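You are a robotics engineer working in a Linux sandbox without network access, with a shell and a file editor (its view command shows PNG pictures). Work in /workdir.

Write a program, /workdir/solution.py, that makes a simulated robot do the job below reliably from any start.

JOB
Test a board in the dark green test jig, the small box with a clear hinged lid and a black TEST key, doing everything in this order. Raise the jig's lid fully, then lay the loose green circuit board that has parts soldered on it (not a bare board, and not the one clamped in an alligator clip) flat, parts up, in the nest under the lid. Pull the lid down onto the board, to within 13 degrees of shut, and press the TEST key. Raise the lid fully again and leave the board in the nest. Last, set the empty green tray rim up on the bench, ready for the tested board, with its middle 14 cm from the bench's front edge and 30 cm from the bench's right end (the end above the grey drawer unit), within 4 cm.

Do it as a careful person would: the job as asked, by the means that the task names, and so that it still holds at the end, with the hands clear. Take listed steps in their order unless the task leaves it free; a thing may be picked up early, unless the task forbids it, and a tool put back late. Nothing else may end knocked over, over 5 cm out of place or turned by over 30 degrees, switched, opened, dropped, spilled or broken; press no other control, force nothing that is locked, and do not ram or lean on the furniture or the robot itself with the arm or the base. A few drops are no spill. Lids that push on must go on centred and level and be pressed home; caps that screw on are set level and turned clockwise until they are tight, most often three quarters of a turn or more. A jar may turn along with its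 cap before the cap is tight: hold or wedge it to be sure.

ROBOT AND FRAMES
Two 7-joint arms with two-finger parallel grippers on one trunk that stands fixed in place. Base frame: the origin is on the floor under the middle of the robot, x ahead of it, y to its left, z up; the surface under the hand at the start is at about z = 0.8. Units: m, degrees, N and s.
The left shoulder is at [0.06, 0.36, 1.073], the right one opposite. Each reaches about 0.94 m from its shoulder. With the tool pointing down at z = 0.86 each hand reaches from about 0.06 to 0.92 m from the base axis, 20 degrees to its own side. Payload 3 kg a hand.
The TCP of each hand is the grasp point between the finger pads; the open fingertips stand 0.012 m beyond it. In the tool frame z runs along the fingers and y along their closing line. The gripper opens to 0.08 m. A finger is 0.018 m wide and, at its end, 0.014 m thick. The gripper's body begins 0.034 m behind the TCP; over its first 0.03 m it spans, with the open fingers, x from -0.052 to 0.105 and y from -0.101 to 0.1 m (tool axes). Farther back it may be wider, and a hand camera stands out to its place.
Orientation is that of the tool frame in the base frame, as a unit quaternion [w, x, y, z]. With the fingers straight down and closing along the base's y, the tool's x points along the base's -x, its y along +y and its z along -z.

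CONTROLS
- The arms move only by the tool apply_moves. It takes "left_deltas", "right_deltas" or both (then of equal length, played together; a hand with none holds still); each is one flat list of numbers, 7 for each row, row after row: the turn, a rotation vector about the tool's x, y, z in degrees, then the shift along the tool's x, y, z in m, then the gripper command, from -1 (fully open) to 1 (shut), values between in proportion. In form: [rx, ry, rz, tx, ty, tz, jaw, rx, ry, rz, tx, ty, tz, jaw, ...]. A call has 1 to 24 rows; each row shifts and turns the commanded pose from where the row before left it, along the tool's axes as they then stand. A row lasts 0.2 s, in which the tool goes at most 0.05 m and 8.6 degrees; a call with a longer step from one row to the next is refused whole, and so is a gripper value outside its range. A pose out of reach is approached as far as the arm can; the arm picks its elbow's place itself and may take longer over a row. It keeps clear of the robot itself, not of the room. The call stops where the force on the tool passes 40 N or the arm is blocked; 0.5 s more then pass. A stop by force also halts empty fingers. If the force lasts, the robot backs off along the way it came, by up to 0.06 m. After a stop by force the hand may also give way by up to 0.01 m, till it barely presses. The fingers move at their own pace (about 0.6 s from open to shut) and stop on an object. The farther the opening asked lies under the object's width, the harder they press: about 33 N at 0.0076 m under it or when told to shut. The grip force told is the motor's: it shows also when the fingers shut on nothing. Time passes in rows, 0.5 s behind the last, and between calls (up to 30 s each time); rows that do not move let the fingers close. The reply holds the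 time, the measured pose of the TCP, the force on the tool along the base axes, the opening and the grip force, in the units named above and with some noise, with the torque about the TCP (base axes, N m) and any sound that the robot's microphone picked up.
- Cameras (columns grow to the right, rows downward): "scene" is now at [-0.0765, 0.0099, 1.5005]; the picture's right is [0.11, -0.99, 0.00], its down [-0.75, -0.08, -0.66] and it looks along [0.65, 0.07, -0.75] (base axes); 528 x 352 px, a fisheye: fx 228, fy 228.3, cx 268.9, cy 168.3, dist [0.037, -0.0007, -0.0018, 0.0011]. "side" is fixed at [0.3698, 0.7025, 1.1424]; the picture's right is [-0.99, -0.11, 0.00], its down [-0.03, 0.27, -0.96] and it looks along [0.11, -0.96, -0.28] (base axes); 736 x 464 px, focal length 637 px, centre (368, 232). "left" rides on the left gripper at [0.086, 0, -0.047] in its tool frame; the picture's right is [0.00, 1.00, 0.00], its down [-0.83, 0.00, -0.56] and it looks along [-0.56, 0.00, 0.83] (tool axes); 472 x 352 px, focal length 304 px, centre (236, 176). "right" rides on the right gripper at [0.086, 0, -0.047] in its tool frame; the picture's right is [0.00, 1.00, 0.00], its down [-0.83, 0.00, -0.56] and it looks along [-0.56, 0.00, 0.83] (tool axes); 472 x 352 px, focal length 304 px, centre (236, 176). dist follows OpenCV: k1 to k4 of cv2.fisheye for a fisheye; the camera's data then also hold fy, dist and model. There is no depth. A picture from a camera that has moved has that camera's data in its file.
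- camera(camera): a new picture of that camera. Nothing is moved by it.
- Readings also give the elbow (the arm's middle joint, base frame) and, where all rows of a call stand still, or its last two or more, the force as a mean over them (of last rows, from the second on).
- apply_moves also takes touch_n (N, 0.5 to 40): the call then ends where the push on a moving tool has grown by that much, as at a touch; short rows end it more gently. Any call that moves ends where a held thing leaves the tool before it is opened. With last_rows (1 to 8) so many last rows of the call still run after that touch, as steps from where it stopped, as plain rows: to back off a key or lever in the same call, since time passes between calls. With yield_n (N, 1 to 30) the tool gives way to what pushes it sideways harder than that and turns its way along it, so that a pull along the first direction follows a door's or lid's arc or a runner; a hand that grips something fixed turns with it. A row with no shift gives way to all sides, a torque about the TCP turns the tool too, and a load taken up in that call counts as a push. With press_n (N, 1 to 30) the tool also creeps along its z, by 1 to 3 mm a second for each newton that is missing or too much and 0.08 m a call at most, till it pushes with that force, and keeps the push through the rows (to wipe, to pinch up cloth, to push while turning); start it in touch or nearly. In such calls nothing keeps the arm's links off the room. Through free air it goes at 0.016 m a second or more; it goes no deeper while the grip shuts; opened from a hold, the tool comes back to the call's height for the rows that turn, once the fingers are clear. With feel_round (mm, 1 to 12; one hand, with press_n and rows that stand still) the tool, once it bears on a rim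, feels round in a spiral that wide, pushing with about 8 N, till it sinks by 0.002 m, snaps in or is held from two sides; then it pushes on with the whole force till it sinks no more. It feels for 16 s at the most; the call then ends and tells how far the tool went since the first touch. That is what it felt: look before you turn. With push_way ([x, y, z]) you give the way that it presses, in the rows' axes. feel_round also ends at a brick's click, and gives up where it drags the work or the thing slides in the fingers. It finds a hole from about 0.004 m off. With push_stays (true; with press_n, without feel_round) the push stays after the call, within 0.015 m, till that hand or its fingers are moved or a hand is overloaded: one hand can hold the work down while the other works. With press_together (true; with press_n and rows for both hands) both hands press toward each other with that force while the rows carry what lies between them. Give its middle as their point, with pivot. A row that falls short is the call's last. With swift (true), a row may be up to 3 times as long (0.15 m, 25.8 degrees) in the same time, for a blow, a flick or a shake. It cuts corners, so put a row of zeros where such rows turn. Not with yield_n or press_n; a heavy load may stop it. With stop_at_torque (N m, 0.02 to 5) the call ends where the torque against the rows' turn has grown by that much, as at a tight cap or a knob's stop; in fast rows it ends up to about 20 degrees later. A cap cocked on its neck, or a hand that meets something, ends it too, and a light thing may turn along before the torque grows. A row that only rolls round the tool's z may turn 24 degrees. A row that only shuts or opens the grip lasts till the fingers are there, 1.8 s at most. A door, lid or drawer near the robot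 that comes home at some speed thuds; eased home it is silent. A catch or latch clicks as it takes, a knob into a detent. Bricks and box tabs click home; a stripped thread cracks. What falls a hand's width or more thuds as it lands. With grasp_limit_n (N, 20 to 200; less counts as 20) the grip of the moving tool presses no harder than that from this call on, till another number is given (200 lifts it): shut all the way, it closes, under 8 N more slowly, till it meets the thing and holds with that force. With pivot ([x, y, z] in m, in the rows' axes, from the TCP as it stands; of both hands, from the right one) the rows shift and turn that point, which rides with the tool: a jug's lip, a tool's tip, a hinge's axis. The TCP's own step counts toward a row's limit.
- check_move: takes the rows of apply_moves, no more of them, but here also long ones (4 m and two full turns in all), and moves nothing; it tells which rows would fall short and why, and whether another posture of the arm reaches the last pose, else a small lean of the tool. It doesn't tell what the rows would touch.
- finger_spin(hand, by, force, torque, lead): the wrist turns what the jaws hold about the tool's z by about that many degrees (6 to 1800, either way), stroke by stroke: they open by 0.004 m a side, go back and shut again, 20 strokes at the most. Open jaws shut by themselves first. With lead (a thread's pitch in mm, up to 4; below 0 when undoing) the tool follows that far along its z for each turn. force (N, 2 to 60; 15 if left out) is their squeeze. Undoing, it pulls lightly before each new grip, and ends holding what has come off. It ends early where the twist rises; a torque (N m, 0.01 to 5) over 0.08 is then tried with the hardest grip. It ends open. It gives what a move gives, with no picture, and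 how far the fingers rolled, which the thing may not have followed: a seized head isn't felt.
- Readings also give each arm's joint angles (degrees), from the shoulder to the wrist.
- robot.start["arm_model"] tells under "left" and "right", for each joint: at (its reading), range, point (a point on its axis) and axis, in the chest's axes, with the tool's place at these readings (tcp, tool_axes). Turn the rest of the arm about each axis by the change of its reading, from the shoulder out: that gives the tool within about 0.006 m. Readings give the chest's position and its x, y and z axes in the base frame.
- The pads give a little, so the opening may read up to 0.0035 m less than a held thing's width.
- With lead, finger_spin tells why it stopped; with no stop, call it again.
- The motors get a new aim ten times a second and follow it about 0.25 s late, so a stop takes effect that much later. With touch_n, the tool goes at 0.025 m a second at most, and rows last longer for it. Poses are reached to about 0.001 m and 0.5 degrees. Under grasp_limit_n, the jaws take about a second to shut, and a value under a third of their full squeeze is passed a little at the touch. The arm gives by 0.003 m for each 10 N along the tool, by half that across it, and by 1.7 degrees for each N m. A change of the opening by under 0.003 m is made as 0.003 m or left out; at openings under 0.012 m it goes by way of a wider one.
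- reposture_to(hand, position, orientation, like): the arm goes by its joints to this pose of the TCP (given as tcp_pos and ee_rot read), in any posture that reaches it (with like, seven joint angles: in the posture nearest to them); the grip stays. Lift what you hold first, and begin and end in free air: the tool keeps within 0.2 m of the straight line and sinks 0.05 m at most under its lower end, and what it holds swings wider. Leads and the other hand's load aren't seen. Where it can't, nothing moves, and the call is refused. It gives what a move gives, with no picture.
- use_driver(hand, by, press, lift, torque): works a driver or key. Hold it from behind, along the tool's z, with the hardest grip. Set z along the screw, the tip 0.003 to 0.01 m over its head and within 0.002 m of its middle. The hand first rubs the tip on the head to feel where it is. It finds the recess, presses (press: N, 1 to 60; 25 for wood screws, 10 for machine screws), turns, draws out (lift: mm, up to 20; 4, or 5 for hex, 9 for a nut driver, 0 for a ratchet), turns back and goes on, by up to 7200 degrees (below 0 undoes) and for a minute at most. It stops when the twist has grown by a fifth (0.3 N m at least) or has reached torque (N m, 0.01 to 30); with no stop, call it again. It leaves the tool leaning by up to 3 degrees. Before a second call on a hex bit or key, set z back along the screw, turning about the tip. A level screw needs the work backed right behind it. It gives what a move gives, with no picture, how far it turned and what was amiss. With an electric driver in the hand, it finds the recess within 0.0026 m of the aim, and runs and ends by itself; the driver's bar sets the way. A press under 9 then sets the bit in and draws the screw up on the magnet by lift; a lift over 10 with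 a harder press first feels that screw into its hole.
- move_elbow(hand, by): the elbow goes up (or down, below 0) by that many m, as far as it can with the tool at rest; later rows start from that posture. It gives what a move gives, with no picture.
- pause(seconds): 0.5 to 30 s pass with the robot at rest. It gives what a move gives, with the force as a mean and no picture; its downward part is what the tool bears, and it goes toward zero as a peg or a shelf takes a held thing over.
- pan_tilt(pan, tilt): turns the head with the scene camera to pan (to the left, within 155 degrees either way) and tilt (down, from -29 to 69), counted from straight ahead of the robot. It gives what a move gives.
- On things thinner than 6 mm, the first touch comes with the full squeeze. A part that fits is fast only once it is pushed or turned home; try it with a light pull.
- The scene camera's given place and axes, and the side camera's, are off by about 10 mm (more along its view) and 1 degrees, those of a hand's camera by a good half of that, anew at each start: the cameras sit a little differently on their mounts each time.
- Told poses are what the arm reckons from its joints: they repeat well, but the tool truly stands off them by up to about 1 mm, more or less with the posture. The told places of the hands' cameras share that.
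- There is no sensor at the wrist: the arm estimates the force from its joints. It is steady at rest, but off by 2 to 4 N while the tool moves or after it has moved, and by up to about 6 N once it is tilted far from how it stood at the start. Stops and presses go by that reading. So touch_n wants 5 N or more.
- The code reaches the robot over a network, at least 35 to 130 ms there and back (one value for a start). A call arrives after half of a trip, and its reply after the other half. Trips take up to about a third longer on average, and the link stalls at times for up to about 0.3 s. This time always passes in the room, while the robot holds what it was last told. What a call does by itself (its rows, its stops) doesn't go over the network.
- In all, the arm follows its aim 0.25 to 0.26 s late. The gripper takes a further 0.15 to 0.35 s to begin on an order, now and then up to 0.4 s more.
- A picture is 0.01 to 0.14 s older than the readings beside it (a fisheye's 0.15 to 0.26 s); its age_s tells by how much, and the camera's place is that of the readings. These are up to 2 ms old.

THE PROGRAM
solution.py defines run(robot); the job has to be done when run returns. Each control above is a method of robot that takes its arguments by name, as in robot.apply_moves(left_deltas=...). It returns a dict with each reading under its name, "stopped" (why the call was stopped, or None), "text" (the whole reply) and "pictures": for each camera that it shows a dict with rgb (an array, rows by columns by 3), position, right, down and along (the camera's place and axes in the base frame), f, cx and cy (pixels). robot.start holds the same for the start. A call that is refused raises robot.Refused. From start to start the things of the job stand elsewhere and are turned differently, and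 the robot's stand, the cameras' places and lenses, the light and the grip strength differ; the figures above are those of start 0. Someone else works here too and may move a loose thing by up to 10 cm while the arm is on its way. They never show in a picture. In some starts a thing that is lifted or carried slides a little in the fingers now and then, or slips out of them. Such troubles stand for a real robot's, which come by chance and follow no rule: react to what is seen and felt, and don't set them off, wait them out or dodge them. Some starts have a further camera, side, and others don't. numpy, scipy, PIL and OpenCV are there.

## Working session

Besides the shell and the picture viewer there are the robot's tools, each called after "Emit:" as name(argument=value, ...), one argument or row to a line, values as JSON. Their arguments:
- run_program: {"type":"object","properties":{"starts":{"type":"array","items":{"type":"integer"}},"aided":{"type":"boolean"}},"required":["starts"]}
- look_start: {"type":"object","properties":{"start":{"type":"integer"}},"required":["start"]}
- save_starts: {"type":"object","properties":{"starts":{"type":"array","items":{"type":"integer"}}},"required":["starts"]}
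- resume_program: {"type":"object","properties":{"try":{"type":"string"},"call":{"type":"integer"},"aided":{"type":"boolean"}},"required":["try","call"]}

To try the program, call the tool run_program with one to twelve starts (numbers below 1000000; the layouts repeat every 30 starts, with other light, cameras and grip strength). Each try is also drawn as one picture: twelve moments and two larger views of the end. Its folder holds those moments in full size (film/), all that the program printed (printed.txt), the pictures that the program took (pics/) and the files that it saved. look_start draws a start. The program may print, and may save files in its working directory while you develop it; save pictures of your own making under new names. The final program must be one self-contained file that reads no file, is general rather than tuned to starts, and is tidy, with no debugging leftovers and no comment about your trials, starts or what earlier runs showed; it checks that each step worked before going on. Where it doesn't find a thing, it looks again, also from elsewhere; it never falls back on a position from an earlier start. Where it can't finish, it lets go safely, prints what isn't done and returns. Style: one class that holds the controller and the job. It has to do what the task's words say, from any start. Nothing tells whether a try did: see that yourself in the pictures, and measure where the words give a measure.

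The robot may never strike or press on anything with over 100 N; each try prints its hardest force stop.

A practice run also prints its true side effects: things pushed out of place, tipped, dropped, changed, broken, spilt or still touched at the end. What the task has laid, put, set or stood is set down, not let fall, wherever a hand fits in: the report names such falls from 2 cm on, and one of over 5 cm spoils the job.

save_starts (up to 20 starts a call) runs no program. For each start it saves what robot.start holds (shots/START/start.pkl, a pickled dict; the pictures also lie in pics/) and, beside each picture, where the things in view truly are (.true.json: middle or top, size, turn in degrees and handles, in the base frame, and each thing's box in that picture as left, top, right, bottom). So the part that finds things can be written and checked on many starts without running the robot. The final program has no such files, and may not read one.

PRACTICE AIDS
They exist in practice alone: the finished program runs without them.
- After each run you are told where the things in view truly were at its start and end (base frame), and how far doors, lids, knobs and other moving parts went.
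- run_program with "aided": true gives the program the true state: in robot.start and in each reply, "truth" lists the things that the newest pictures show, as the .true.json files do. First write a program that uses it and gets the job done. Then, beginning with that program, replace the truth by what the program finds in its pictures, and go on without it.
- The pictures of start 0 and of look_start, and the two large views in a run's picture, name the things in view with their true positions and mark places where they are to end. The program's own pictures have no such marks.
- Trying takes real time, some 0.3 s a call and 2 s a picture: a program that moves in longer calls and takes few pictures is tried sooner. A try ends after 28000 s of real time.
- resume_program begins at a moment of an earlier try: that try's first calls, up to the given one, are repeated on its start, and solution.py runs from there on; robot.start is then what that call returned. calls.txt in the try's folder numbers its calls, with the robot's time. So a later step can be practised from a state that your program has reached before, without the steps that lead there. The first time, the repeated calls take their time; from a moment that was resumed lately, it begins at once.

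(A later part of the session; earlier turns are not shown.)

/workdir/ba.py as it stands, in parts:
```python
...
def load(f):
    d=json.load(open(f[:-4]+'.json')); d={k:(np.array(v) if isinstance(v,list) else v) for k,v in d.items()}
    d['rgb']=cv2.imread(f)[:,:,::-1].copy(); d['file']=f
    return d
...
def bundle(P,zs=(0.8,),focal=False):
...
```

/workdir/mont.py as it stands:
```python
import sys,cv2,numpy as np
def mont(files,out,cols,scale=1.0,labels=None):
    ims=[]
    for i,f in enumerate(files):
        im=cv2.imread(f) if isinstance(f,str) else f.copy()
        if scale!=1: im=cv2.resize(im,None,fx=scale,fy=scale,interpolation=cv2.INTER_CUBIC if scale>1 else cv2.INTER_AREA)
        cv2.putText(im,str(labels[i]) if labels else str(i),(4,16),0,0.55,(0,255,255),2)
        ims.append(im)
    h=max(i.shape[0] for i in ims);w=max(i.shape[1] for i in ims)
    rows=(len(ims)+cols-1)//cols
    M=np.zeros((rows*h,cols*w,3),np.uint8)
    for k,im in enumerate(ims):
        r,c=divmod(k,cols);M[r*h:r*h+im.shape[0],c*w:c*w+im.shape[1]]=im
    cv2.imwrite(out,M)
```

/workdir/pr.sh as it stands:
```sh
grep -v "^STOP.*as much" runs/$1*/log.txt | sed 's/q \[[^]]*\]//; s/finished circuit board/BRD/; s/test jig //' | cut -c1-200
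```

Emit:
run_program(
  starts=[1,2,8,11,14,20],
  aided=true,
)

```text
start 1: the program ran to its end; ended at 85 s after 82 calls; force stops 0; side effects: none; picture: runs/011_start1/film.png
truly, at the start (base frame, m): test jig lid middle [0.695, -0.11, 0.851], turned to -0.0 degrees (shut 0.0, open 100.0); finished circuit board middle [0.69, 0.2, 0.805], turned -90.0 degrees; test jig nest top [0.696, -0.11, 0.841], turned -90.0 degrees; test key middle [0.63, -0.145, 0.822], slid to -0.0 (shut 0.0, open 0.002); green pass tray middle [0.483, -0.049, 0.807], turned -53.0 degrees; workbench middle [0.8, 0.4, 0.4], turned -90.0 degrees; hot plate switch middle [0.642, 0.042, 0.83], turned to -12.0 degrees (shut -12.0, open 12.0); antistatic brush middle [0.618, 0.085, 0.808], turned -90.0 degrees; reflow hot plate middle [0.71, 0.08, 0.836], turned -90.0 degrees; board test jig plug middle [0.685, -0.388, 0.838], turned 180.0 degrees; alligator clip lever middle [0.726, 0.288, 0.863], turned to -0.1 degrees (shut 0.0, open 22.0); alligator clip middle [0.734, 0.288, 0.86], turned to 0.0 degrees (shut 0.0, open 90.0); board test jig cord middle [0.685, -0.265, 0.818]; reflow hot plate plug middle [0.795, -0.388, 0.838], turned 180.0 degrees; tweezers middle [0.667, 0.335, 0.804], turned -90.0 degrees; tweezers arm middle [0.669, 0.334, 0.807], turned to -0.0 degrees (shut 0.0, open 2.0)
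truly, at the end (base frame, m): test jig lid middle [0.739, -0.11, 0.887], turned to 99.5 degrees (shut 0.0, open 100.0); finished circuit board middle [0.69, 0.2, 0.805], turned -90.0 degrees; test jig nest top [0.697, -0.11, 0.841], turned -90.0 degrees; test key middle [0.631, -0.145, 0.822], slid to -0.0 (shut 0.0, open 0.002); green pass tray middle [0.483, -0.049, 0.807], turned -53.0 degrees; workbench middle [0.8, 0.4, 0.4], turned -90.0 degrees; reflow hot plate middle [0.71, 0.08, 0.836], turned -90.0 degrees; hot plate switch middle [0.642, 0.042, 0.83], turned to -12.0 degrees (shut -12.0, open 12.0); alligator clip lever middle [0.726, 0.288, 0.863], turned to -0.1 degrees (shut 0.0, open 22.0); alligator clip middle [0.734, 0.288, 0.86], turned to 0.0 degrees (shut 0.0, open 90.0); antistatic brush middle [0.618, 0.085, 0.808], turned -90.0 degrees; cleaner lid middle [0.944, 0.05, 0.899], turned to -0.0 degrees (shut 0.0, open 105.0); cleaner start key middle [0.875, 0.005, 0.822], slid to -0.0 (shut 0.0, open 0.002); helping hands bar middle [0.756, 0.348, 0.867], turned to 0.0 degrees (shut 0.0, open 35.0); cleaner tank middle [0.94, 0.05, 0.87], turned -90.0 degrees; solder paste syringe middle [0.7, 0.322, 0.815], turned -90.0 degrees
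truly, parts that move: test jig lid turns from 0 (shut) to 100 (open) degrees: -0 at the start, -0 to 100 on the way, 99.5 at the end; test key slides from 0 (shut) to 2 (open) mm: -0 at the start, -0 to 1.5 on the way, -0 at the end; hot plate switch turns from -12 (shut) to 12 (open) degrees: -12 at the start, -12 to -12 on the way, -12 at the end; alligator clip lever turns from 0 (shut) to 22 (open) degrees: -0.1 at the start, -0.1 to -0.1 on the way, -0.1 at the end; alligator clip turns from 0 (shut) to 90 (open) degrees: 0 at the start, 0 to 0 on the way, 0 at the end; tweezers arm turns from 0 (shut) to 2 (open) degrees: -0 at the start, -0 to -0 on the way, -0 at the end; alligator clip lever turns from -3 (shut) to 22 (open) degrees: -0.2 at the start, -0.2 to -0.2 on the way, -0.2 at the end; syringe plunger slides from 0 (shut) to 27 (open) mm: 0 at the start, 0 to 0 on the way, 0 at the end

start 2: the program ran to its end; ended at 94 s after 82 calls; force stops 0; side effects: none; picture: runs/011_start2/film.png
truly, at the start (base frame, m): test jig lid middle [0.645, -0.06, 0.851], turned to -0.0 degrees (shut 0.0, open 100.0); finished circuit board middle [0.64, 0.25, 0.805], turned -90.0 degrees; test jig nest top [0.646, -0.06, 0.841], turned -90.0 degrees; test key middle [0.58, -0.095, 0.822], slid to -0.0 (shut 0.0, open 0.002); green pass tray middle [0.47, 0.017, 0.807], turned 178.0 degrees; workbench middle [0.75, 0.45, 0.4], turned -90.0 degrees; reflow hot plate middle [0.66, 0.13, 0.836], turned -90.0 degrees; hot plate switch middle [0.592, 0.092, 0.83], turned to -12.0 degrees (shut -12.0, open 12.0); alligator clip lever middle [0.676, 0.338, 0.863], turned to -0.1 degrees (shut 0.0, open 22.0); alligator clip middle [0.684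, 0.338, 0.86], turned to 0.0 degrees (shut 0.0, open 90.0); antistatic brush middle [0.568, 0.135, 0.808], turned -90.0 degrees; helping hands bar middle [0.706, 0.398, 0.867], turned to 0.0 degrees (shut 0.0, open 35.0); cleaner lid middle [0.894, 0.1, 0.899], turned to -0.0 degrees (shut 0.0, open 105.0); cleaner start key middle [0.825, 0.055, 0.822], slid to -0.0 (shut 0.0, open 0.002); cleaner tank middle [0.89, 0.1, 0.87], turned -90.0 degrees; solder paste syringe middle [0.65, 0.372, 0.815], turned -90.0 degrees
truly, at the end (base frame, m): test jig lid middle [0.69, -0.06, 0.887], turned to 100.0 degrees (shut 0.0, open 100.0); finished circuit board middle [0.64, 0.25, 0.805], turned -90.0 degrees; test jig nest top [0.647, -0.06, 0.841], turned -90.0 degrees; test key middle [0.581, -0.095, 0.822], slid to -0.0 (shut 0.0, open 0.002); green pass tray middle [0.47, 0.017, 0.807], turned 178.0 degrees; workbench middle [0.75, 0.45, 0.4], turned -90.0 degrees; alligator clip lever middle [0.676, 0.338, 0.863], turned to -0.1 degrees (shut 0.0, open 22.0); alligator clip middle [0.684, 0.338, 0.86], turned to 0.0 degrees (shut 0.0, open 90.0); reflow hot plate middle [0.66, 0.13, 0.836], turned -90.0 degrees; helping hands bar middle [0.706, 0.398, 0.867], turned to 0.0 degrees (shut 0.0, open 35.0); tweezers middle [0.617, 0.385, 0.804], turned -90.0 degrees; solder paste syringe middle [0.65, 0.372, 0.815], turned -90.0 degrees; tweezers arm middle [0.619, 0.384, 0.807], turned to -0.0 degrees (shut 0.0, open 2.0); hot plate switch middle [0.592, 0.092, 0.83], turned to -12.0 degrees (shut -12.0, open 12.0); antistatic brush middle [0.568, 0.135, 0.808], turned -90.0 degrees; helping hands stand middle [0.715, 0.392, 0.833], turned -90.0 degrees
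truly, parts that move: test jig lid turns from 0 (shut) to 100 (open) degrees: -0 at the start, -0 to 100 on the way, 100 at the end; test key slides from 0 (shut) to 2 (open) mm: -0 at the start, -0 to 1.5 on the way, -0 at the end; hot plate switch turns from -12 (shut) to 12 (open) degrees: -12 at the start, -12 to -12 on the way, -12 at the end; alligator clip lever turns from 0 (shut) to 22 (open) degrees: -0.1 at the start, -0.1 to -0.1 on the way, -0.1 at the end; alligator clip turns from 0 (shut) to 90 (open) degrees: 0 at the start, 0 to 0 on the way, 0 at the end; helping hands bar turns from 0 (shut) to 35 (open) degrees: 0 at the start, 0 to 0 on the way, 0 at the end; cleaner lid turns from 0 (shut) to 105 (open) degrees: -0 at the start, -0 to -0 on the way, -0 at the end; cleaner start key slides from 0 (shut) to 2 (open) mm: -0 at the start, -0 to -0 on the way, -0 at the end

start 8: the program ran to its end; ended at 86 s after 82 calls; force stops 0; side effects: none; picture: runs/011_start8/film.png
truly, at the start (base frame, m): test jig lid middle [0.695, -0.16, 0.851], turned to -0.0 degrees (shut 0.0, open 100.0); finished circuit board middle [0.69, 0.15, 0.805], turned -90.0 degrees; test jig nest top [0.696, -0.16, 0.841], turned -90.0 degrees; test key middle [0.63, -0.195, 0.822], slid to -0.0 (shut 0.0, open 0.002); green pass tray middle [0.511, -0.041, 0.807], turned -157.0 degrees; workbench middle [0.8, 0.35, 0.4], turned -90.0 degrees; alligator clip lever middle [0.726, 0.238, 0.863], turned to -0.1 degrees (shut 0.0, open 22.0); alligator clip middle [0.734, 0.238, 0.86], turned to 0.0 degrees (shut 0.0, open 90.0); soldering iron middle [0.677, 0.409, 0.939], turned 4.0 degrees; helping hands bar middle [0.756, 0.298,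 0.867], turned to 0.0 degrees (shut 0.0, open 35.0); alligator clip lever middle [0.707, 0.351, 0.858], turned to -0.2 degrees (shut -3.0, open 22.0); alligator clip middle [0.721, 0.351, 0.855], turned to -0.0 degrees (shut 0.0, open 90.0); prototype circuit board middle [0.683, 0.354, 0.851], turned -88.0 degrees; solder paste syringe middle [0.7, 0.272, 0.815], turned -90.0 degrees; tweezers arm middle [0.669, 0.284, 0.807], turned to -0.0 degrees (shut 0.0, open 2.0); tweezers middle [0.667, 0.285, 0.804], turned -90.0 degrees
truly, at the end (base frame, m): test jig lid middle [0.739, -0.159, 0.887], turned to 99.7 degrees (shut 0.0, open 100.0); finished circuit board middle [0.69, 0.15, 0.805], turned -90.0 degrees; test jig nest top [0.697, -0.159, 0.841], turned -90.0 degrees; test key middle [0.631, -0.195, 0.822], slid to -0.0 (shut 0.0, open 0.002); green pass tray middle [0.511, -0.041, 0.807], turned -157.0 degrees; workbench middle [0.8, 0.35, 0.4], turned -90.0 degrees; alligator clip lever middle [0.726, 0.238, 0.863], turned to -0.1 degrees (shut 0.0, open 22.0); alligator clip middle [0.734, 0.238, 0.86], turned to 0.0 degrees (shut 0.0, open 90.0); reflow hot plate middle [0.71, 0.03, 0.836], turned -90.0 degrees; helping hands bar middle [0.756, 0.298, 0.867], turned to 0.0 degrees (shut 0.0, open 35.0); tweezers middle [0.667, 0.285, 0.804], turned -90.0 degrees; solder paste syringe middle [0.7, 0.272, 0.815], turned -90.0 degrees; tweezers arm middle [0.669, 0.284, 0.807], turned to -0.0 degrees (shut 0.0, open 2.0); hot plate switch middle [0.642, -0.008, 0.83], turned to -12.0 degrees (shut -12.0, open 12.0); helping hands stand middle [0.765, 0.292, 0.833], turned -90.0 degrees; antistatic brush middle [0.618, 0.035, 0.808], turned -90.0 degrees
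truly, parts that move: test jig lid turns from 0 (shut) to 100 (open) degrees: -0 at the start, -0 to 100 on the way, 99.7 at the end; test key slides from 0 (shut) to 2 (open) mm: -0 at the start, -0 to 1.5 on the way, -0 at the end; alligator clip lever turns from 0 (shut) to 22 (open) degrees: -0.1 at the start, -0.1 to -0.1 on the way, -0.1 at the end; alligator clip turns from 0 (shut) to 90 (open) degrees: 0 at the start, 0 to 0 on the way, 0 at the end; helping hands bar turns from 0 (shut) to 35 (open) degrees: 0 at the start, 0 to 0 on the way, 0 at the end; alligator clip lever turns from -3 (shut) to 22 (open) degrees: -0.2 at the start, -0.2 to -0.2 on the way, -0.2 at the end; alligator clip turns from 0 (shut) to 90 (open) degrees: -0 at the start, -0 to -0 on the way, -0 at the end; tweezers arm turns from 0 (shut) to 2 (open) degrees: -0 at the start, -0 to -0 on the way, -0 at the end

start 11: the program ran to its end; ended at 92 s after 82 calls; force stops 0; side effects: none; picture: runs/011_start11/film.png
truly, at the start (base frame, m): test jig lid middle [0.595, -0.11, 0.851], turned to -0.0 degrees (shut 0.0, open 100.0); finished circuit board middle [0.59, 0.2, 0.805], turned -90.0 degrees; test jig nest top [0.596, -0.11, 0.841], turned -90.0 degrees; test key middle [0.53, -0.145, 0.822], slid to -0.0 (shut 0.0, open 0.002); green pass tray middle [0.417, -0.015, 0.807], turned 154.0 degrees; workbench middle [0.7, 0.4, 0.4], turned -90.0 degrees; reflow hot plate middle [0.61, 0.08, 0.836], turned -90.0 degrees; hot plate switch middle [0.542, 0.042, 0.83], turned to -12.0 degrees (shut -12.0, open 12.0); alligator clip lever middle [0.626, 0.288, 0.863], turned to -0.1 degrees (shut 0.0, open 22.0); alligator clip middle [0.634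, 0.288, 0.86], turned to 0.0 degrees (shut 0.0, open 90.0); antistatic brush middle [0.518, 0.085, 0.808], turned -90.0 degrees; board test jig plug middle [0.585, -0.388, 0.838], turned -180.0 degrees; cleaner lid middle [0.844, 0.05, 0.899], turned to -0.0 degrees (shut 0.0, open 105.0); helping hands bar middle [0.656, 0.348, 0.867], turned to 0.0 degrees (shut 0.0, open 35.0); cleaner tank middle [0.84, 0.05, 0.87], turned -90.0 degrees; cleaner start key middle [0.775, 0.005, 0.822], slid to -0.0 (shut 0.0, open 0.002)
truly, at the end (base frame, m): test jig lid middle [0.641, -0.107, 0.887], turned to 100.0 degrees (shut 0.0, open 100.0); finished circuit board middle [0.59, 0.2, 0.805], turned -90.0 degrees; test jig nest top [0.598, -0.108, 0.841], turned -90.0 degrees; green pass tray middle [0.417, -0.015, 0.807], turned 154.0 degrees; workbench middle [0.7, 0.4, 0.4], turned -90.0 degrees; alligator clip lever middle [0.626, 0.288, 0.863], turned to -0.1 degrees (shut 0.0, open 22.0); alligator clip middle [0.634, 0.288, 0.86], turned to 0.0 degrees (shut 0.0, open 90.0); reflow hot plate middle [0.61, 0.08, 0.836], turned -90.0 degrees; helping hands bar middle [0.656, 0.348, 0.867], turned to 0.0 degrees (shut 0.0, open 35.0); tweezers middle [0.567, 0.335, 0.804], turned -90.0 degrees; solder paste syringe middle [0.6, 0.322, 0.815], turned -90.0 degrees; tweezers arm middle [0.569, 0.334, 0.807], turned to -0.0 degrees (shut 0.0, open 2.0); hot plate switch middle [0.542, 0.042, 0.83], turned to -12.0 degrees (shut -12.0, open 12.0); antistatic brush middle [0.518, 0.085, 0.808], turned -90.0 degrees; helping hands stand middle [0.665, 0.342, 0.833], turned -90.0 degrees; prototype circuit board middle [0.583, 0.404, 0.851], turned -88.0 degrees
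truly, parts that move: test jig lid turns from 0 (shut) to 100 (open) degrees: -0 at the start, -0 to 100 on the way, 100 at the end; test key slides from 0 (shut) to 2 (open) mm: -0 at the start, -0 to -0 on the way, -0 at the end; hot plate switch turns from -12 (shut) to 12 (open) degrees: -12 at the start, -12 to -12 on the way, -12 at the end; alligator clip lever turns from 0 (shut) to 22 (open) degrees: -0.1 at the start, -0.1 to -0.1 on the way, -0.1 at the end; alligator clip turns from 0 (shut) to 90 (open) degrees: 0 at the start, 0 to 0 on the way, 0 at the end; cleaner lid turns from 0 (shut) to 105 (open) degrees: -0 at the start, -0 to -0 on the way, -0 at the end; helping hands bar turns from 0 (shut) to 35 (open) degrees: 0 at the start, 0 to 0 on the way, 0 at the end; cleaner start key slides from 0 (shut) to 2 (open) mm: -0 at the start, -0 to -0 on the way, -0 at the end

start 14: the program ran to its end; ended at 90 s after 82 calls; force stops 0; side effects: none; picture: runs/011_start14/film.png
truly, at the start (base frame, m): test jig lid middle [0.645, -0.11, 0.851], turned to -0.0 degrees (shut 0.0, open 100.0); finished circuit board middle [0.64, 0.2, 0.805], turned -90.0 degrees; test jig nest top [0.646, -0.11, 0.841], turned -90.0 degrees; test key middle [0.58, -0.145, 0.822], slid to -0.0 (shut 0.0, open 0.002); green pass tray middle [0.436, -0.039, 0.807], turned 12.0 degrees; workbench middle [0.75, 0.4, 0.4], turned -90.0 degrees; board test jig plug middle [0.635, -0.388, 0.838], turned 180.0 degrees; hot plate switch middle [0.592, 0.042, 0.83], turned to -12.0 degrees (shut -12.0, open 12.0); reflow hot plate middle [0.66, 0.08, 0.836], turned -90.0 degrees; board test jig cord middle [0.635, -0.265, 0.818]; alligator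 clip lever middle [0.676, 0.288, 0.863], turned to -0.1 degrees (shut 0.0, open 22.0); antistatic brush middle [0.568, 0.085, 0.808], turned -90.0 degrees; alligator clip middle [0.684, 0.288, 0.86], turned to 0.0 degrees (shut 0.0, open 90.0); helping hands bar middle [0.706, 0.348, 0.867], turned to 0.0 degrees (shut 0.0, open 35.0); board test jig middle [0.635, -0.11, 0.827], turned -90.0 degrees; tweezers middle [0.617, 0.335, 0.804], turned -90.0 degrees
truly, at the end (base frame, m): test jig lid middle [0.69, -0.109, 0.887], turned to 99.9 degrees (shut 0.0, open 100.0); finished circuit board middle [0.64, 0.2, 0.805], turned -90.0 degrees; test jig nest top [0.648, -0.109, 0.841], turned -90.0 degrees; test key middle [0.582, -0.145, 0.822], slid to -0.0 (shut 0.0, open 0.002); green pass tray middle [0.436, -0.039, 0.807], turned 12.0 degrees; workbench middle [0.75, 0.4, 0.4], turned -90.0 degrees; alligator clip lever middle [0.676, 0.288, 0.863], turned to -0.1 degrees (shut 0.0, open 22.0); alligator clip middle [0.684, 0.288, 0.86], turned to 0.0 degrees (shut 0.0, open 90.0); reflow hot plate middle [0.66, 0.08, 0.836], turned -90.0 degrees; helping hands bar middle [0.706, 0.348, 0.867], turned to 0.0 degrees (shut 0.0, open 35.0); tweezers middle [0.617, 0.335, 0.804], turned -90.0 degrees; solder paste syringe middle [0.65, 0.322, 0.815], turned -90.0 degrees; tweezers arm middle [0.619, 0.334, 0.807], turned to -0.0 degrees (shut 0.0, open 2.0); hot plate switch middle [0.592, 0.042, 0.83], turned to -12.0 degrees (shut -12.0, open 12.0); antistatic brush middle [0.568, 0.085, 0.808], turned -90.0 degrees; helping hands stand middle [0.715, 0.342, 0.833], turned -90.0 degrees
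truly, parts that move: test jig lid turns from 0 (shut) to 100 (open) degrees: -0 at the start, -0 to 100 on the way, 99.9 at the end; test key slides from 0 (shut) to 2 (open) mm: -0 at the start, -0 to 1.5 on the way, -0 at the end; hot plate switch turns from -12 (shut) to 12 (open) degrees: -12 at the start, -12 to -12 on the way, -12 at the end; alligator clip lever turns from 0 (shut) to 22 (open) degrees: -0.1 at the start, -0.1 to -0.1 on the way, -0.1 at the end; alligator clip turns from 0 (shut) to 90 (open) degrees: 0 at the start, 0 to 0 on the way, 0 at the end; helping hands bar turns from 0 (shut) to 35 (open) degrees: 0 at the start, 0 to 0 on the way, 0 at the end; alligator clip lever turns from -3 (shut) to 22 (open) degrees: -0.2 at the start, -0.2 to -0.2 on the way, -0.2 at the end; tweezers arm turns from 0 (shut) to 2 (open) degrees: -0 at the start, -0 to -0 on the way, -0 at the end

start 20: the program ran to its end; ended at 91 s after 82 calls; force stops 0; side effects: none; picture: runs/011_start20/film.png
truly, at the start (base frame, m): test jig lid middle [0.645, -0.11, 0.851], turned to -0.0 degrees (shut 0.0, open 100.0); finished circuit board middle [0.64, 0.2, 0.805], turned -90.0 degrees; test jig nest top [0.646, -0.11, 0.841], turned -90.0 degrees; test key middle [0.58, -0.145, 0.822], slid to -0.0 (shut 0.0, open 0.002); green pass tray middle [0.469, -0.023, 0.807], turned 6.0 degrees; workbench middle [0.75, 0.4, 0.4], turned -90.0 degrees; alligator clip lever middle [0.676, 0.288, 0.863], turned to -0.1 degrees (shut 0.0, open 22.0); alligator clip middle [0.684, 0.288, 0.86], turned to 0.0 degrees (shut 0.0, open 90.0); helping hands bar middle [0.706, 0.348, 0.867], turned to 0.0 degrees (shut 0.0, open 35.0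); soldering iron middle [0.627, 0.458, 0.939], turned 4.0 degrees; reflow hot plate middle [0.66, 0.08, 0.836], turned -90.0 degrees; board test jig plug middle [0.635, -0.388, 0.838], turned 180.0 degrees; alligator clip lever middle [0.657, 0.401, 0.858], turned to -0.2 degrees (shut -3.0, open 22.0); alligator clip middle [0.671, 0.401, 0.855], turned to -0.0 degrees (shut 0.0, open 90.0); board test jig cord middle [0.635, -0.265, 0.818]; solder paste syringe middle [0.65, 0.322, 0.815], turned -90.0 degrees
truly, at the end (base frame, m): test jig lid middle [0.689, -0.109, 0.887], turned to 100.0 degrees (shut 0.0, open 100.0); finished circuit board middle [0.64, 0.2, 0.805], turned -90.0 degrees; test jig nest top [0.646, -0.109, 0.841], turned -90.0 degrees; test key middle [0.581, -0.145, 0.822], slid to -0.0 (shut 0.0, open 0.002); green pass tray middle [0.469, -0.023, 0.807], turned 6.0 degrees; workbench middle [0.75, 0.4, 0.4], turned -90.0 degrees; alligator clip lever middle [0.676, 0.288, 0.863], turned to -0.1 degrees (shut 0.0, open 22.0); alligator clip middle [0.684, 0.288, 0.86], turned to 0.0 degrees (shut 0.0, open 90.0); reflow hot plate middle [0.66, 0.08, 0.836], turned -90.0 degrees; helping hands bar middle [0.706, 0.348, 0.867], turned to 0.0 degrees (shut 0.0, open 35.0); tweezers middle [0.617, 0.335, 0.804], turned -90.0 degrees; solder paste syringe middle [0.65, 0.322, 0.815], turned -90.0 degrees; tweezers arm middle [0.619, 0.334, 0.807], turned to -0.0 degrees (shut 0.0, open 2.0); hot plate switch middle [0.592, 0.042, 0.83], turned to -12.0 degrees (shut -12.0, open 12.0); antistatic brush middle [0.568, 0.085, 0.808], turned -90.0 degrees; helping hands stand middle [0.715, 0.342, 0.833], turned -90.0 degrees
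truly, parts that move: test jig lid turns from 0 (shut) to 100 (open) degrees: -0 at the start, -0 to 100 on the way, 100 at the end; test key slides from 0 (shut) to 2 (open) mm: -0 at the start, -0 to 1.5 on the way, -0 at the end; alligator clip lever turns from 0 (shut) to 22 (open) degrees: -0.1 at the start, -0.1 to -0.1 on the way, -0.1 at the end; alligator clip turns from 0 (shut) to 90 (open) degrees: 0 at the start, 0 to 0 on the way, 0 at the end; helping hands bar turns from 0 (shut) to 35 (open) degrees: 0 at the start, 0 to 0 on the way, 0 at the end; alligator clip lever turns from -3 (shut) to 22 (open) degrees: -0.2 at the start, -0.2 to -0.2 on the way, -0.2 at the end; alligator clip turns from 0 (shut) to 90 (open) degrees: -0 at the start, -0 to -0 on the way, -0 at the end; alligator clip turns from 0 (shut) to 90 (open) degrees: -0 at the start, -0 to -0 on the way, 0 at the end
```

```bash
cd /workdir; for s in 1 11; do echo == $s; bash pr.sh 011_start$s/ | grep -E "grip|arc|press|key|lid|\{'" | cut -c1-150; done; tail -2 runs/011_start1/log.txt; python - <<'E'
import pickle
from mont import mont
D=pickle.load(open('/workdir/runs/011_start11/data.pkl','rb'))
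print([(i,d['hand'][0],d['tag']) for i,d in enumerate(D)])
print(D[1]['pic']['position'].tolist(),D[1]['pic']['along'].tolist())
mont([d['pic']['rgb'][:,:,::-1] for d in D],'/workdir/v/a.png',6,0.8,[f"{i} {d['tag']}" for i,d in enumerate(D)])
E
```

```text
== 1
== 11
{'stopped': None, 'text': 'every row is in reach', 'every row is in reach': '', 'truth': [{'name': 'test jig lid', 'centre': [0.739, -0.11, 0.887], 'handles': [[0.749, -0.11, 0.923]], 'moves': 'turns', 'axis': [0.0, 1.0, 0.0], 'pivot': [0.733, -0.11, 0.851], 'now': 99.5, 'shut_open': [0.0, 100.0]}, {'name': 'finished circuit board', 'centre': [0.69, 0.2, 0.805], 'size': [0.035, 0.023, 0.004], 'yaw': -90.0, 'tilt': 0, 'foot_top_z': [0.803, 0.807]}, {'name': 'test jig nest', 'top': [0.697, -0.11, 0.841], 'size': [0.037, 0.025], 'yaw': -90.0}, {'name': 'test key', 'centre': [0.631, -0.145, 0.822], 'handles': [[0.629, -0.145, 0.822]], 'moves': 'slides', 'axis': [1.0, 0.0, 0.0], 'now': -0.0, 'shut_open': [0.0, 0.002]}, {'name': 'green pass tray', 'centre': [0.483, -0.049, 0.807], 'size': [0.1, 0.07, 0.014], 'yaw': -53.0, 'tilt': 0, 'foot_top_z': [0.8, 0.814]}, {'name': 'workbench', 'centre': [0.8, 0.4, 0.4], 'size': [1.7, 0.9, 0.8], 'yaw': -90.0, 'tilt': 0, 'foot_top_z': [0.0, 0.8]}, {'name': 'reflow hot plate', 'centre': [0.71, 0.08, 0.836], 'size': [0.12, 0.13, 0.072], 'yaw': -90.0, 'tilt': 0, 'foot_top_z': [0.8, 0.872]}, {'name': 'hot plate switch', 'centre': [0.642, 0.042, 0.83], 'handles': [[0.639, 0.042, 0.83]], 'moves': 'turns', 'axis': [0.0, 1.0, 0.0], 'pivot': [0.645, 0.042, 0.83], 'now': -12.0, 'shut_open': [-12.0, 12.0]}, {'name': 'alligator clip lever', 'centre': [0.726, 0.288, 0.863], 'handles': [[0.738, 0.288, 0.867]], 'moves': 'turns', 'axis': [0.0, 1.0, 0.0], 'pivot': [0.728, 0.288, 0.862], 'now':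 -0.1, 'shut_open': [0.0, 22.0]}, {'name': 'alligator clip', 'centre': [0.734, 0.288, 0.86], 'moves': 'turns', 'axis': [1.0, 0.0, 0.06], 'pivot': [0.756, 0.288, 0.863], 'now': 0.0, 'shut_open': [0.0, 90.0]}, {'name': 'antistatic brush', 'centre': [0.618, 0.085, 0.808], 'size': [0.15, 0.012, 0.016], 'yaw': -90.0, 'tilt': 0, 'foot_top_z': [0.8, 0.816]}, {'name': 'cleaner lid', 'centre': [0.944, 0.05, 0.899], 'handles': [[0.883, 0.05, 0.9]], 'moves': 'turns', 'axis': [0.0, 1.0, 0.0], 'pivot': [0.998, 0.05, 0.899], 'now': -0.0, 'shut_open': [0.0, 105.0]}, {'name': 'cleaner start key', 'centre': [0.875, 0.005, 0.822], 'handles': [[0.873, 0.005, 0.822]], 'moves': 'slides', 'axis': [1.0, 0.0, 0.0], 'now': -0.0, 'shut_open': [0.0, 0.002]}, {'name': 'helping hands bar', 'centre': [0.756, 0.348, 0.867], 'handles': [[0.765, 0.325, 0.865]], 'moves': 'turns', 'axis': [0.0, 0.0, 1.0], 'pivot': [0.762, 0.35, 0.865], 'now': 0.0, 'shut_open': [0.0, 35.0]}, {'name': 'cleaner tank', 'centre': [0.94, 0.05, 0.87], 'size': [0.13, 0.09, 0.05], 'yaw': -90.0, 'tilt': 0, 'foot_top_z': [0.845, 0.895]}, {'name': 'solder paste syringe', 'centre': [0.7, 0.322, 0.815], 'size': [0.09, 0.029, 0.025], 'yaw': -90.0, 'tilt': 1, 'foot_top_z': [0.803, 0.828]}]}
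{'stopped': None, 'text': 'every row is in reach', 'every row is in reach': '', 'truth': [{'name': 'test jig lid', 'centre': [0.739, -0.11, 0.887], 'handles': [[0.749, -0.11, 0.923]], 'moves': 'turns', 'axis': [0.0, 1.0, 0.0], 'pivot': [0.733, -0.11, 0.851], 'now': 99.5, 'shut_open': [0.0, 100.0]}, {'name': 'finished circuit board', 'centre': [0.69, 0.2, 0.805], 'size': [0.035, 0.023, 0.004], 'yaw': -90.0, 'tilt': 0, 'foot_top_z': [0.803, 0.807]}, {'name': 'test jig nest', 'top': [0.697, -0.11, 0.841], 'size': [0.037, 0.025], 'yaw': -90.0}, {'name': 'test key', 'centre': [0.631, -0.145, 0.822], 'handles': [[0.629, -0.145, 0.822]], 'moves': 'slides', 'axis': [1.0, 0.0, 0.0], 'now': -0.0, 'shut_open': [0.0, 0.002]}, {'name': 'green pass tray', 'centre': [0.483, -0.049, 0.807], 'size': [0.1, 0.07, 0.014], 'yaw': -53.0, 'tilt': 0, 'foot_top_z': [0.8, 0.814]}, {'name': 'workbench', 'centre': [0.8, 0.4, 0.4], 'size': [1.7, 0.9, 0.8], 'yaw': -90.0, 'tilt': 0, 'foot_top_z': [0.0, 0.8]}, {'name': 'reflow hot plate', 'centre': [0.71, 0.08, 0.836], 'size': [0.12, 0.13, 0.072], 'yaw': -90.0, 'tilt': 0, 'foot_top_z': [0.8, 0.872]}, {'name': 'hot plate switch', 'centre': [0.642, 0.042, 0.83], 'handles': [[0.639, 0.042, 0.83]], 'moves': 'turns', 'axis': [0.0, 1.0, 0.0], 'pivot': [0.645, 0.042, 0.83], 'now': -12.0, 'shut_open': [-12.0, 12.0]}, {'name': 'alligator clip lever', 'centre': [0.726, 0.288, 0.863], 'handles': [[0.738, 0.288, 0.867]], 'moves': 'turns', 'axis': [0.0, 1.0, 0.0], 'pivot': [0.728, 0.288, 0.862], 'now': -0.1, 'shut_open': [0.0, 22.0]}, {'name': 'alligator clip', 'centre': [0.734, 0.288, 0.86], 'moves': 'turns', 'axis': [1.0, 0.0, 0.06], 'pivot': [0.756, 0.288, 0.863], 'now': 0.0, 'shut_open': [0.0, 90.0]}, {'name': 'antistatic brush', 'centre': [0.618, 0.085, 0.808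], 'size': [0.15, 0.012, 0.016], 'yaw': -90.0, 'tilt': 0, 'foot_top_z': [0.8, 0.816]}, {'name': 'cleaner lid', 'centre': [0.944, 0.05, 0.899], 'handles': [[0.883, 0.05, 0.9]], 'moves': 'turns', 'axis': [0.0, 1.0, 0.0], 'pivot': [0.998, 0.05, 0.899], 'now': -0.0, 'shut_open': [0.0, 105.0]}, {'name': 'cleaner start key', 'centre': [0.875, 0.005, 0.822], 'handles': [[0.873, 0.005, 0.822]], 'moves': 'slides', 'axis': [1.0, 0.0, 0.0], 'now': -0.0, 'shut_open': [0.0, 0.002]}, {'name': 'helping hands bar', 'centre': [0.756, 0.348, 0.867], 'handles': [[0.765, 0.325, 0.865]], 'moves': 'turns', 'axis': [0.0, 0.0, 1.0], 'pivot': [0.762, 0.35, 0.865], 'now': 0.0, 'shut_open': [0.0, 35.0]}, {'name': 'cleaner tank', 'centre': [0.94, 0.05, 0.87], 'size': [0.13, 0.09, 0.05], 'yaw': -90.0, 'tilt': 0, 'foot_top_z': [0.845, 0.895]}, {'name': 'solder paste syringe', 'centre': [0.7, 0.322, 0.815], 'size': [0.09, 0.029, 0.025], 'yaw': -90.0, 'tilt': 1, 'foot_top_z': [0.803, 0.828]}]}
[(0, 'l', 'survey'), (1, 'r', 'survey'), (2, 'r', 'survey'), (3, 'r', 'survey'), (4, 'r', 'survey'), (5, 'r', 'dance'), (6, 'r', 'dance'), (7, 'r', 'dance'), (8, 'r', 'dance'), (9, 'r', 'dance'), (10, 'r', 'jigshut'), (11, 'r', 'hover'), (12, 'r', 'after'), (13, 'r', 'jigopen'), (14, 'r', 'jigopen'), (15, 'r', 'jigopen'), (16, 'r', 'hover'), (17, 'r', 'after'), (18, 'r', 'jigshut'), (19, 'r', 'key'), (20, 'r', 'key'), (21, 'r', 'jigpressed'), (22, 'r', 'hover'), (23, 'r', 'after'), (24, 'r', 'corner'), (25, 'l', 'survey'), (26, 'l', 'survey'), (27, 'l', 'dance'), (28, 'l', 'dance'), (29, 'l', 'dance'), (30, 'l', 'dance'), (31, 'l', 'dance'), (32, 'l', 'dance')]
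[0.3002, -0.3607, 1.1386] [0.2062, 0.0015, -0.9785]grep: runs/011_start1/*/log.txt: No such file or directory
grep: runs/011_start11/*/log.txt: No such file or directory
```

View /workdir/v/a.png

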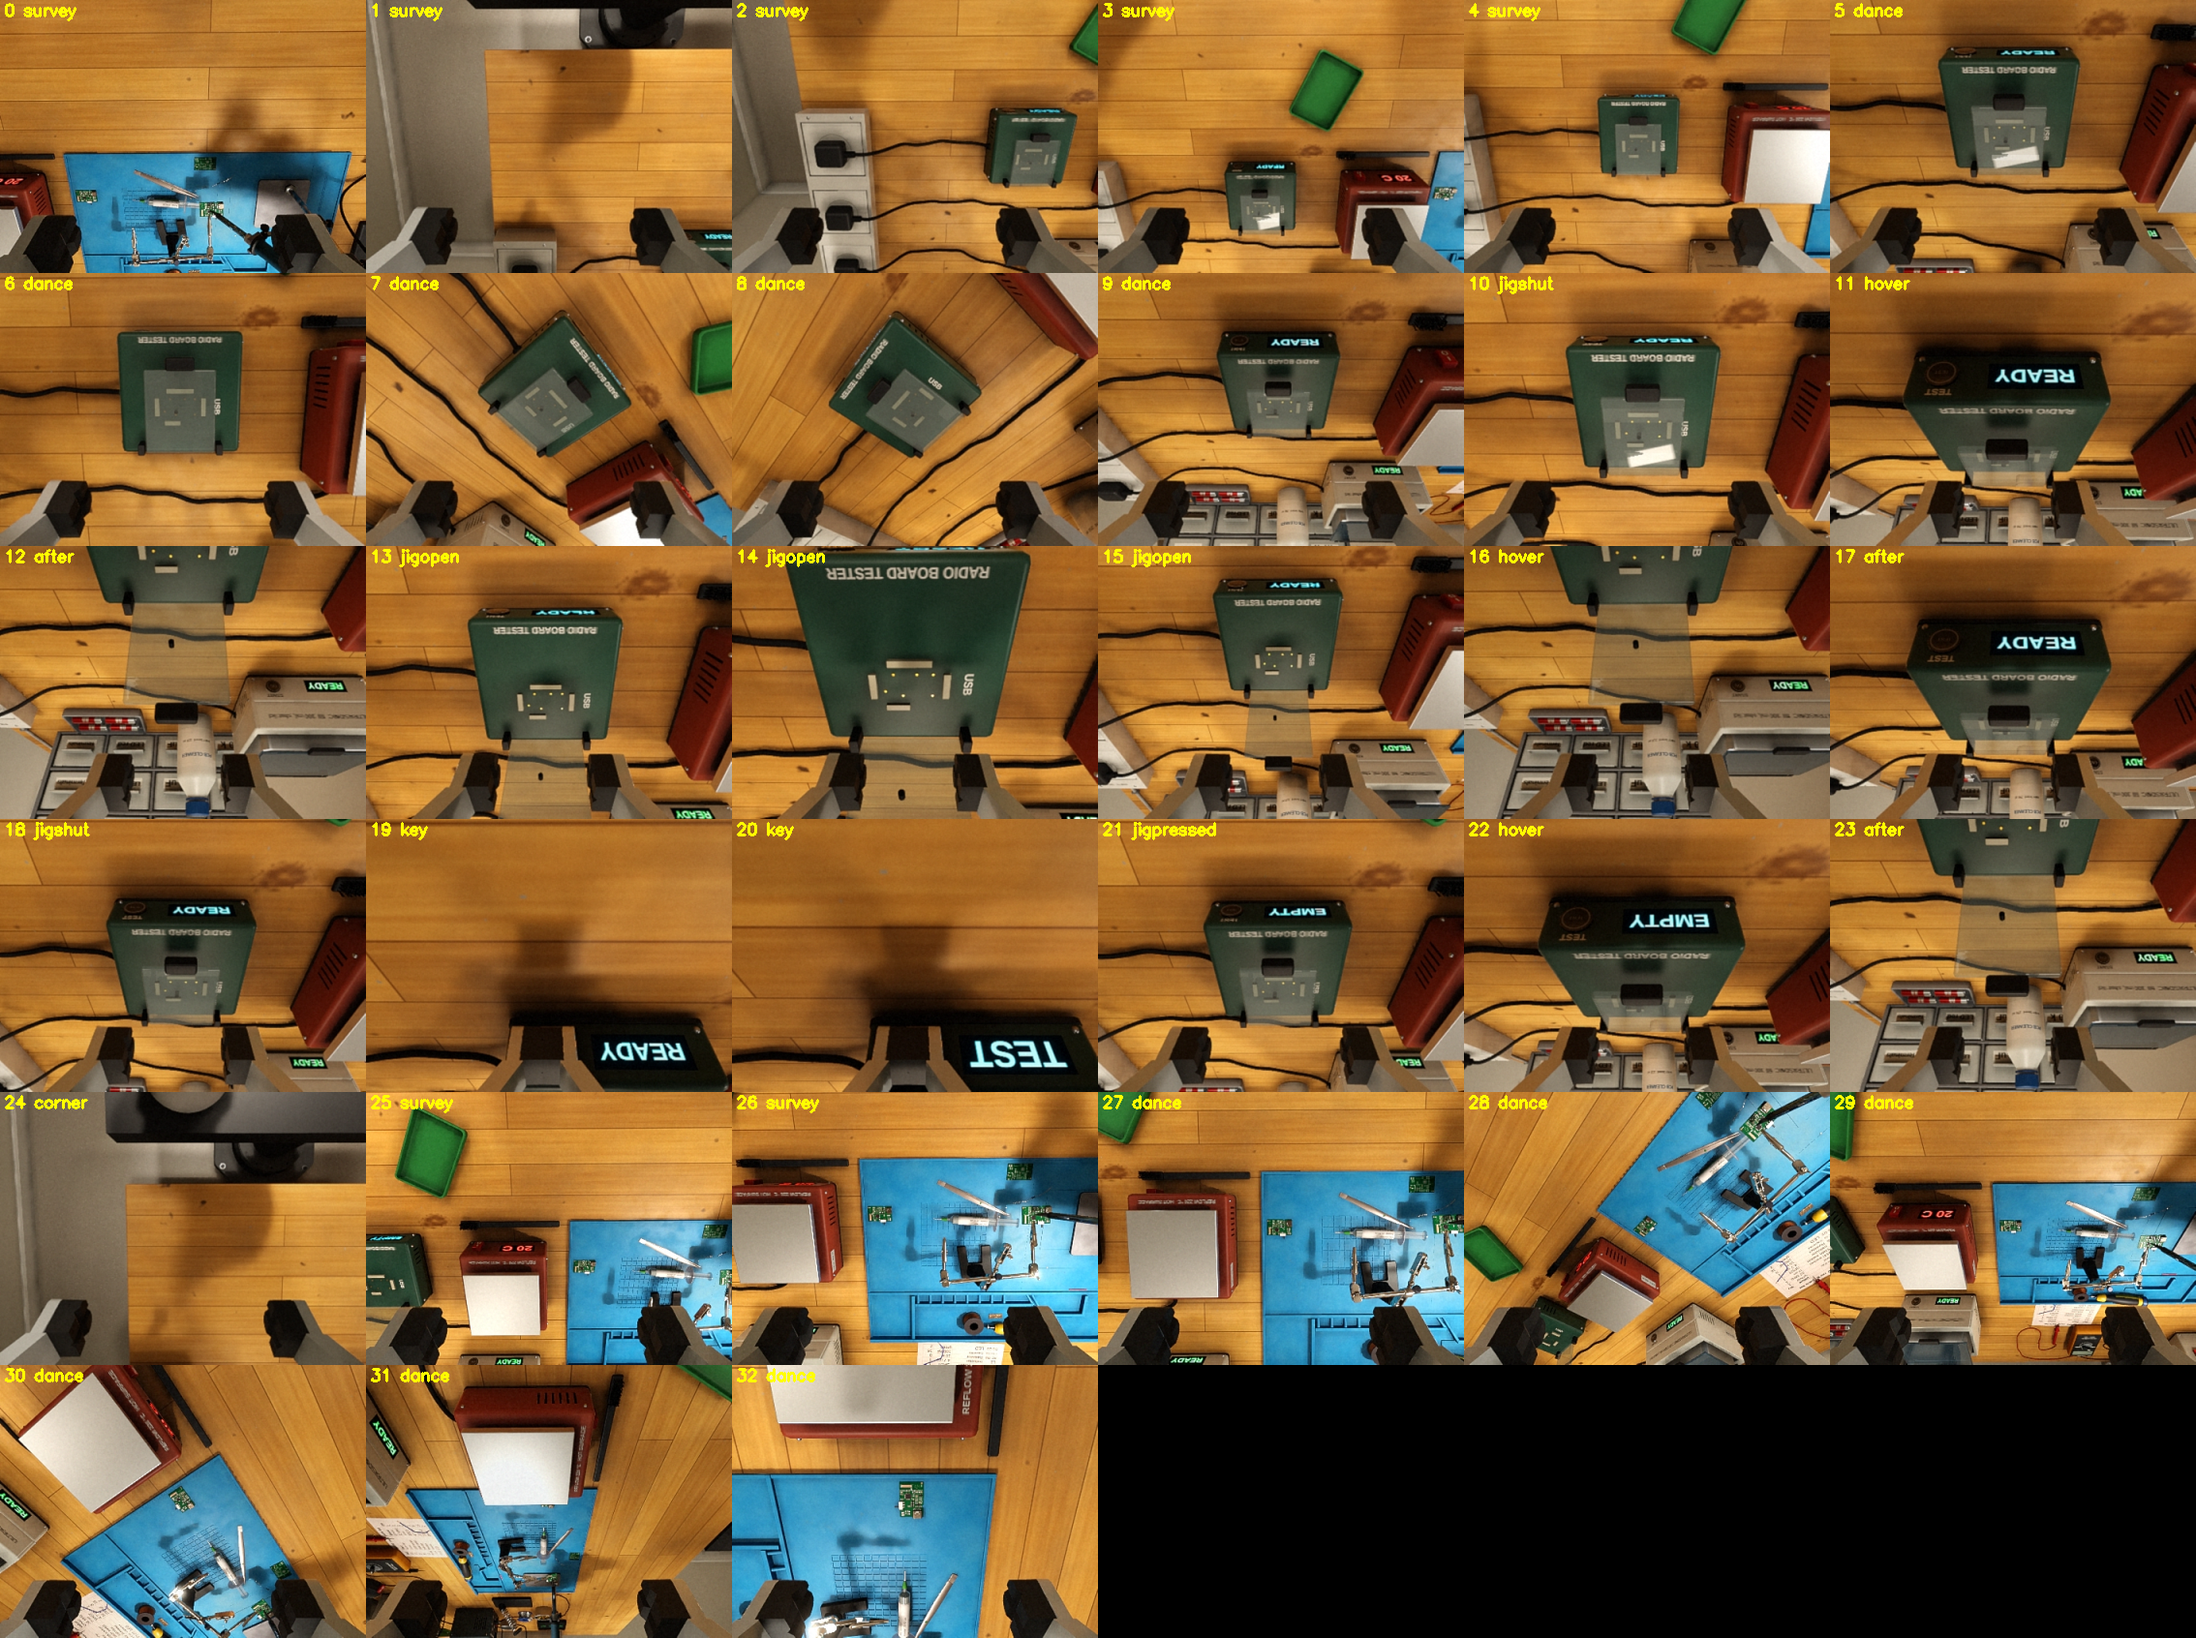

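```bash
cd /workdir; cat > pr.sh <<'E'
grep -v "^STOP.*as much" runs/$1/log.txt | sed 's/q \[[^]]*\]//; s/finished circuit board/BRD/; s/test jig //' | cut -c1-200
E
for s in 1 2 8 11 14 20; do echo == $s; bash pr.sh 011_start$s | grep -E "^press|> test key|^arc" | cut -c1-150; done; bash pr.sh 011_start11 | grep "'name': 'test key'" | head -1 | cut -c1-300
```

```text
== 1
arc r [ 0.7427 -0.1097  0.9334] err [-0.3  0.3  1. ] 0.34 F [-2.2, -1.8, 2.2] open 0.0241 4.6   
arc r [ 0.648  -0.1101  0.8643] err [-1.  -0.1  0.4] 0.32 F [-2.1, -2.5, 1.7] open 0.0238 4.3   
press r [ 0.6196 -0.145   0.8298] err [-2.1  0.   0.9] 0.18 F [-4.7, -1.1, 1.1] open 0.0 34.0   
   > test key {'centre': [0.632, -0.146, 0.822], 'now': 0.0015}
   > test key {'centre': [0.631, -0.146, 0.822], 'now': -0.0}
arc r [ 0.7433 -0.1099  0.9342] err [-0.7  0.1  1.8] 0.31 F [-3.1, -0.1, 2.2] open 0.0238 5.7   
== 2
arc r [ 0.6926 -0.0607  0.9336] err [-0.4 -0.7  1.2] 0.12 F [0.0, 3.2, 2.5] open 0.024 4.2   
arc r [ 0.5983 -0.0604  0.8647] err [-0.7 -0.4  0.8] 0.19 F [-0.8, -0.4, 1.8] open 0.024 4.3   
press r [ 0.57   -0.0952  0.83  ] err [-1.7 -0.2  1.1] 0.24 F [-4.5, 1.1, -1.4] open 0.0 30.0   
   > test key {'centre': [0.583, -0.096, 0.822], 'now': 0.0015}
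   > test key {'centre': [0.582, -0.096, 0.822], 'now': -0.0}
arc r [ 0.6937 -0.0598  0.9341] err [-0.3 -0.8  1.7] 0.27 F [0.1, -2.3, 1.4] open 0.024 5.4   
== 8
arc r [ 0.7421 -0.1598  0.9332] err [-0.9  0.2  0.8] 0.21 F [-2.1, -1.0, -1.8] open 0.0239 7.3   
arc r [ 0.6479 -0.1598  0.8643] err [-1.1  0.2  0.4] 0.19 F [-3.3, -0.6, 0.5] open 0.0239 7.1   
press r [ 0.6199 -0.1949  0.8298] err [-1.8  0.1  0.9] 0.26 F [-6.0, -1.8, 0.7] open 0.0 27.1   
   > test key {'centre': [0.633, -0.196, 0.822], 'now': 0.0015}
   > test key {'centre': [0.631, -0.196, 0.822], 'now': -0.0}
arc r [ 0.7431 -0.1593  0.9343] err [-0.9 -0.3  1.9] 0.15 F [-0.2, -1.7, 1.0] open 0.0239 7.3   
== 11
arc r [ 0.6425 -0.1095  0.9334] err [-0.5  0.5  1. ] 0.38 F [-2.2, -2.6, 0.6] open 0.0241 4.4   
arc r [ 0.5495 -0.109   0.8648] err [-0.5  0.   0.9] 0.26 F [-5.1, -5.7, 2.8] open 0.0241 3.9   
press r [ 0.5201 -0.1431  0.8299] err [-1.6  0.9  1. ] 0.44 F [-5.4, -2.7, 0.0] open 0.0 34.2   
   > test key {'centre': [0.53, -0.144, 0.822], 'now': -0.0}
   > test key {'centre': [0.532, -0.144, 0.822], 'now': -0.0}
arc r [ 0.6438 -0.1073  0.9345] err [-0.2  0.7  2.1] 0.27 F [-3.0, -1.2, 3.0] open 0.0238 5.9   
== 14
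arc r [ 0.6928 -0.1096  0.9331] err [-0.2  0.4  0.7] 0.32 F [-1.3, -0.1, -0.1] open 0.024 8.4   
arc r [ 0.5982 -0.1095  0.8642] err [-0.8  0.5  0.3] 0.16 F [-0.9, -0.6, -0.4] open 0.024 9.0   
press r [ 0.57   -0.1451  0.8293] err [-1.7 -0.1  0.4] 0.13 F [-1.9, -0.5, -0.2] open 0.0 33.0   
   > test key {'centre': [0.583, -0.145, 0.822], 'now': 0.0015}
   > test key {'centre': [0.581, -0.145, 0.822], 'now': -0.0}
arc r [ 0.6943 -0.1087  0.9343] err [0.3 0.3 1.9] 0.36 F [1.6, -2.3, 2.8] open 0.024 7.5   
== 20
arc r [ 0.6927 -0.1102  0.9341] err [-0.3 -0.2  1.7] 0.23 F [-0.7, 0.6, 3.7] open 0.0239 9.4   
arc r [ 0.5982 -0.1096  0.8645] err [-1.8  0.4  0.6] 0.21 F [-4.1, -0.7, 0.5] open 0.0239 8.7   
press r [ 0.5697 -0.1435  0.8299] err [-2.   0.5  1. ] 0.31 F [-5.4, 0.2, 0.4] open 0.0 34.0   
   > test key {'centre': [0.582, -0.145, 0.822], 'now': 0.0015}
   > test key {'centre': [0.581, -0.145, 0.822], 'now': -0.0}
arc r [ 0.6929 -0.1091  0.9345] err [-0.1 -0.1  2.1] 0.23 F [0.3, -0.3, 3.4] open 0.0239 9.2   
{'name': 'test key', 'centre': [0.53, -0.144, 0.822], 'handles': [[0.528, -0.144, 0.822]], 'moves': 'slides', 'axis': [1.0, -0.01, 0.0], 'now': -0.0, 'shut_open': [0.0, 0.002]}
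```

```bash
cd /workdir; cat > c1.py <<'E'
import pickle,sys,numpy as np,cv2
from ba import *
S=(1,2,8,11,14,20)
M={}
for s in S:
    D=pickle.load(open(f'runs/011_start{s}/data.pkl','rb'))
    for h in('right','left'):
        P=[d['pic'] for d in D if d['hand']==h and d['tag'] in('survey','dance')]
        m,r,X=bundle(P)
        hh,e=np.histogram(X[abs(r)<1,2],bins=np.arange(.7895,.81,.001))
        print(s,h,'t',np.round(m[:3]*1000,1),'r',np.round(np.degrees(m[3:6]),2),len(r),(abs(r)<1).sum(),round(np.median(abs(r)),2),'z',e[hh.argmax()]+.0005)
        M[s,h]=m
pickle.dump(M,open('mounts.pkl','wb'))
E
time python c1.py
```

```text
1 right t [1.8 1.3 1.2] r [ 0.34  0.03 -0.43] 1433 838 0.47 z 0.7989999999999999
1 left t [-0.5  5.1  8.9] r [-0.05 -0.43 -0.17] 2011 1233 0.46 z 0.8009999999999999
2 right t [-5.8 -0.2 -2.8] r [-0.31 -0.74 -0.41] 2183 1099 0.98 z 0.7979999999999999
2 left t [ 1.6 -3.4 -7.5] r [-0.23 -0.39  0.19] 1434 738 0.89 z 0.7999999999999999
8 right t [6.4 0.3 3.8] r [-0.11  0.07  0.31] 1690 916 0.75 z 0.7989999999999999
8 left t [-0.4  4.8 -9.5] r [0.44 0.27 0.51] 1783 799 2.48 z 0.7999999999999999
11 right t [ 3.3  0.5 -9.4] r [-0.26 -0.38 -0.13] 1830 975 0.75 z 0.7989999999999999
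11 left t [ 4.2  2.4 -0. ] r [ 0.22 -0.24  0.23] 2014 927 1.57 z 0.8039999999999999
14 right t [  7.8   8.5 -10.6] r [-0.19  0.07  0.09] 2061 1140 0.59 z 0.7979999999999999
14 left t [-1.5 -3.4 -1.5] r [-0.31 -0.14 -0.36] 1865 962 0.86 z 0.7999999999999999
20 right t [-6.2  3.  -2.8] r [-0.18 -0.02 -0.28] 1875 1098 0.52 z 0.7999999999999999
20 left t [1.4 1.5 1. ] r [-0.04  0.44 -0.41] 1764 1007 0.62 z 0.7989999999999999
real	1m12.339s
user	2m5.182s
sys	0m1.923s
```

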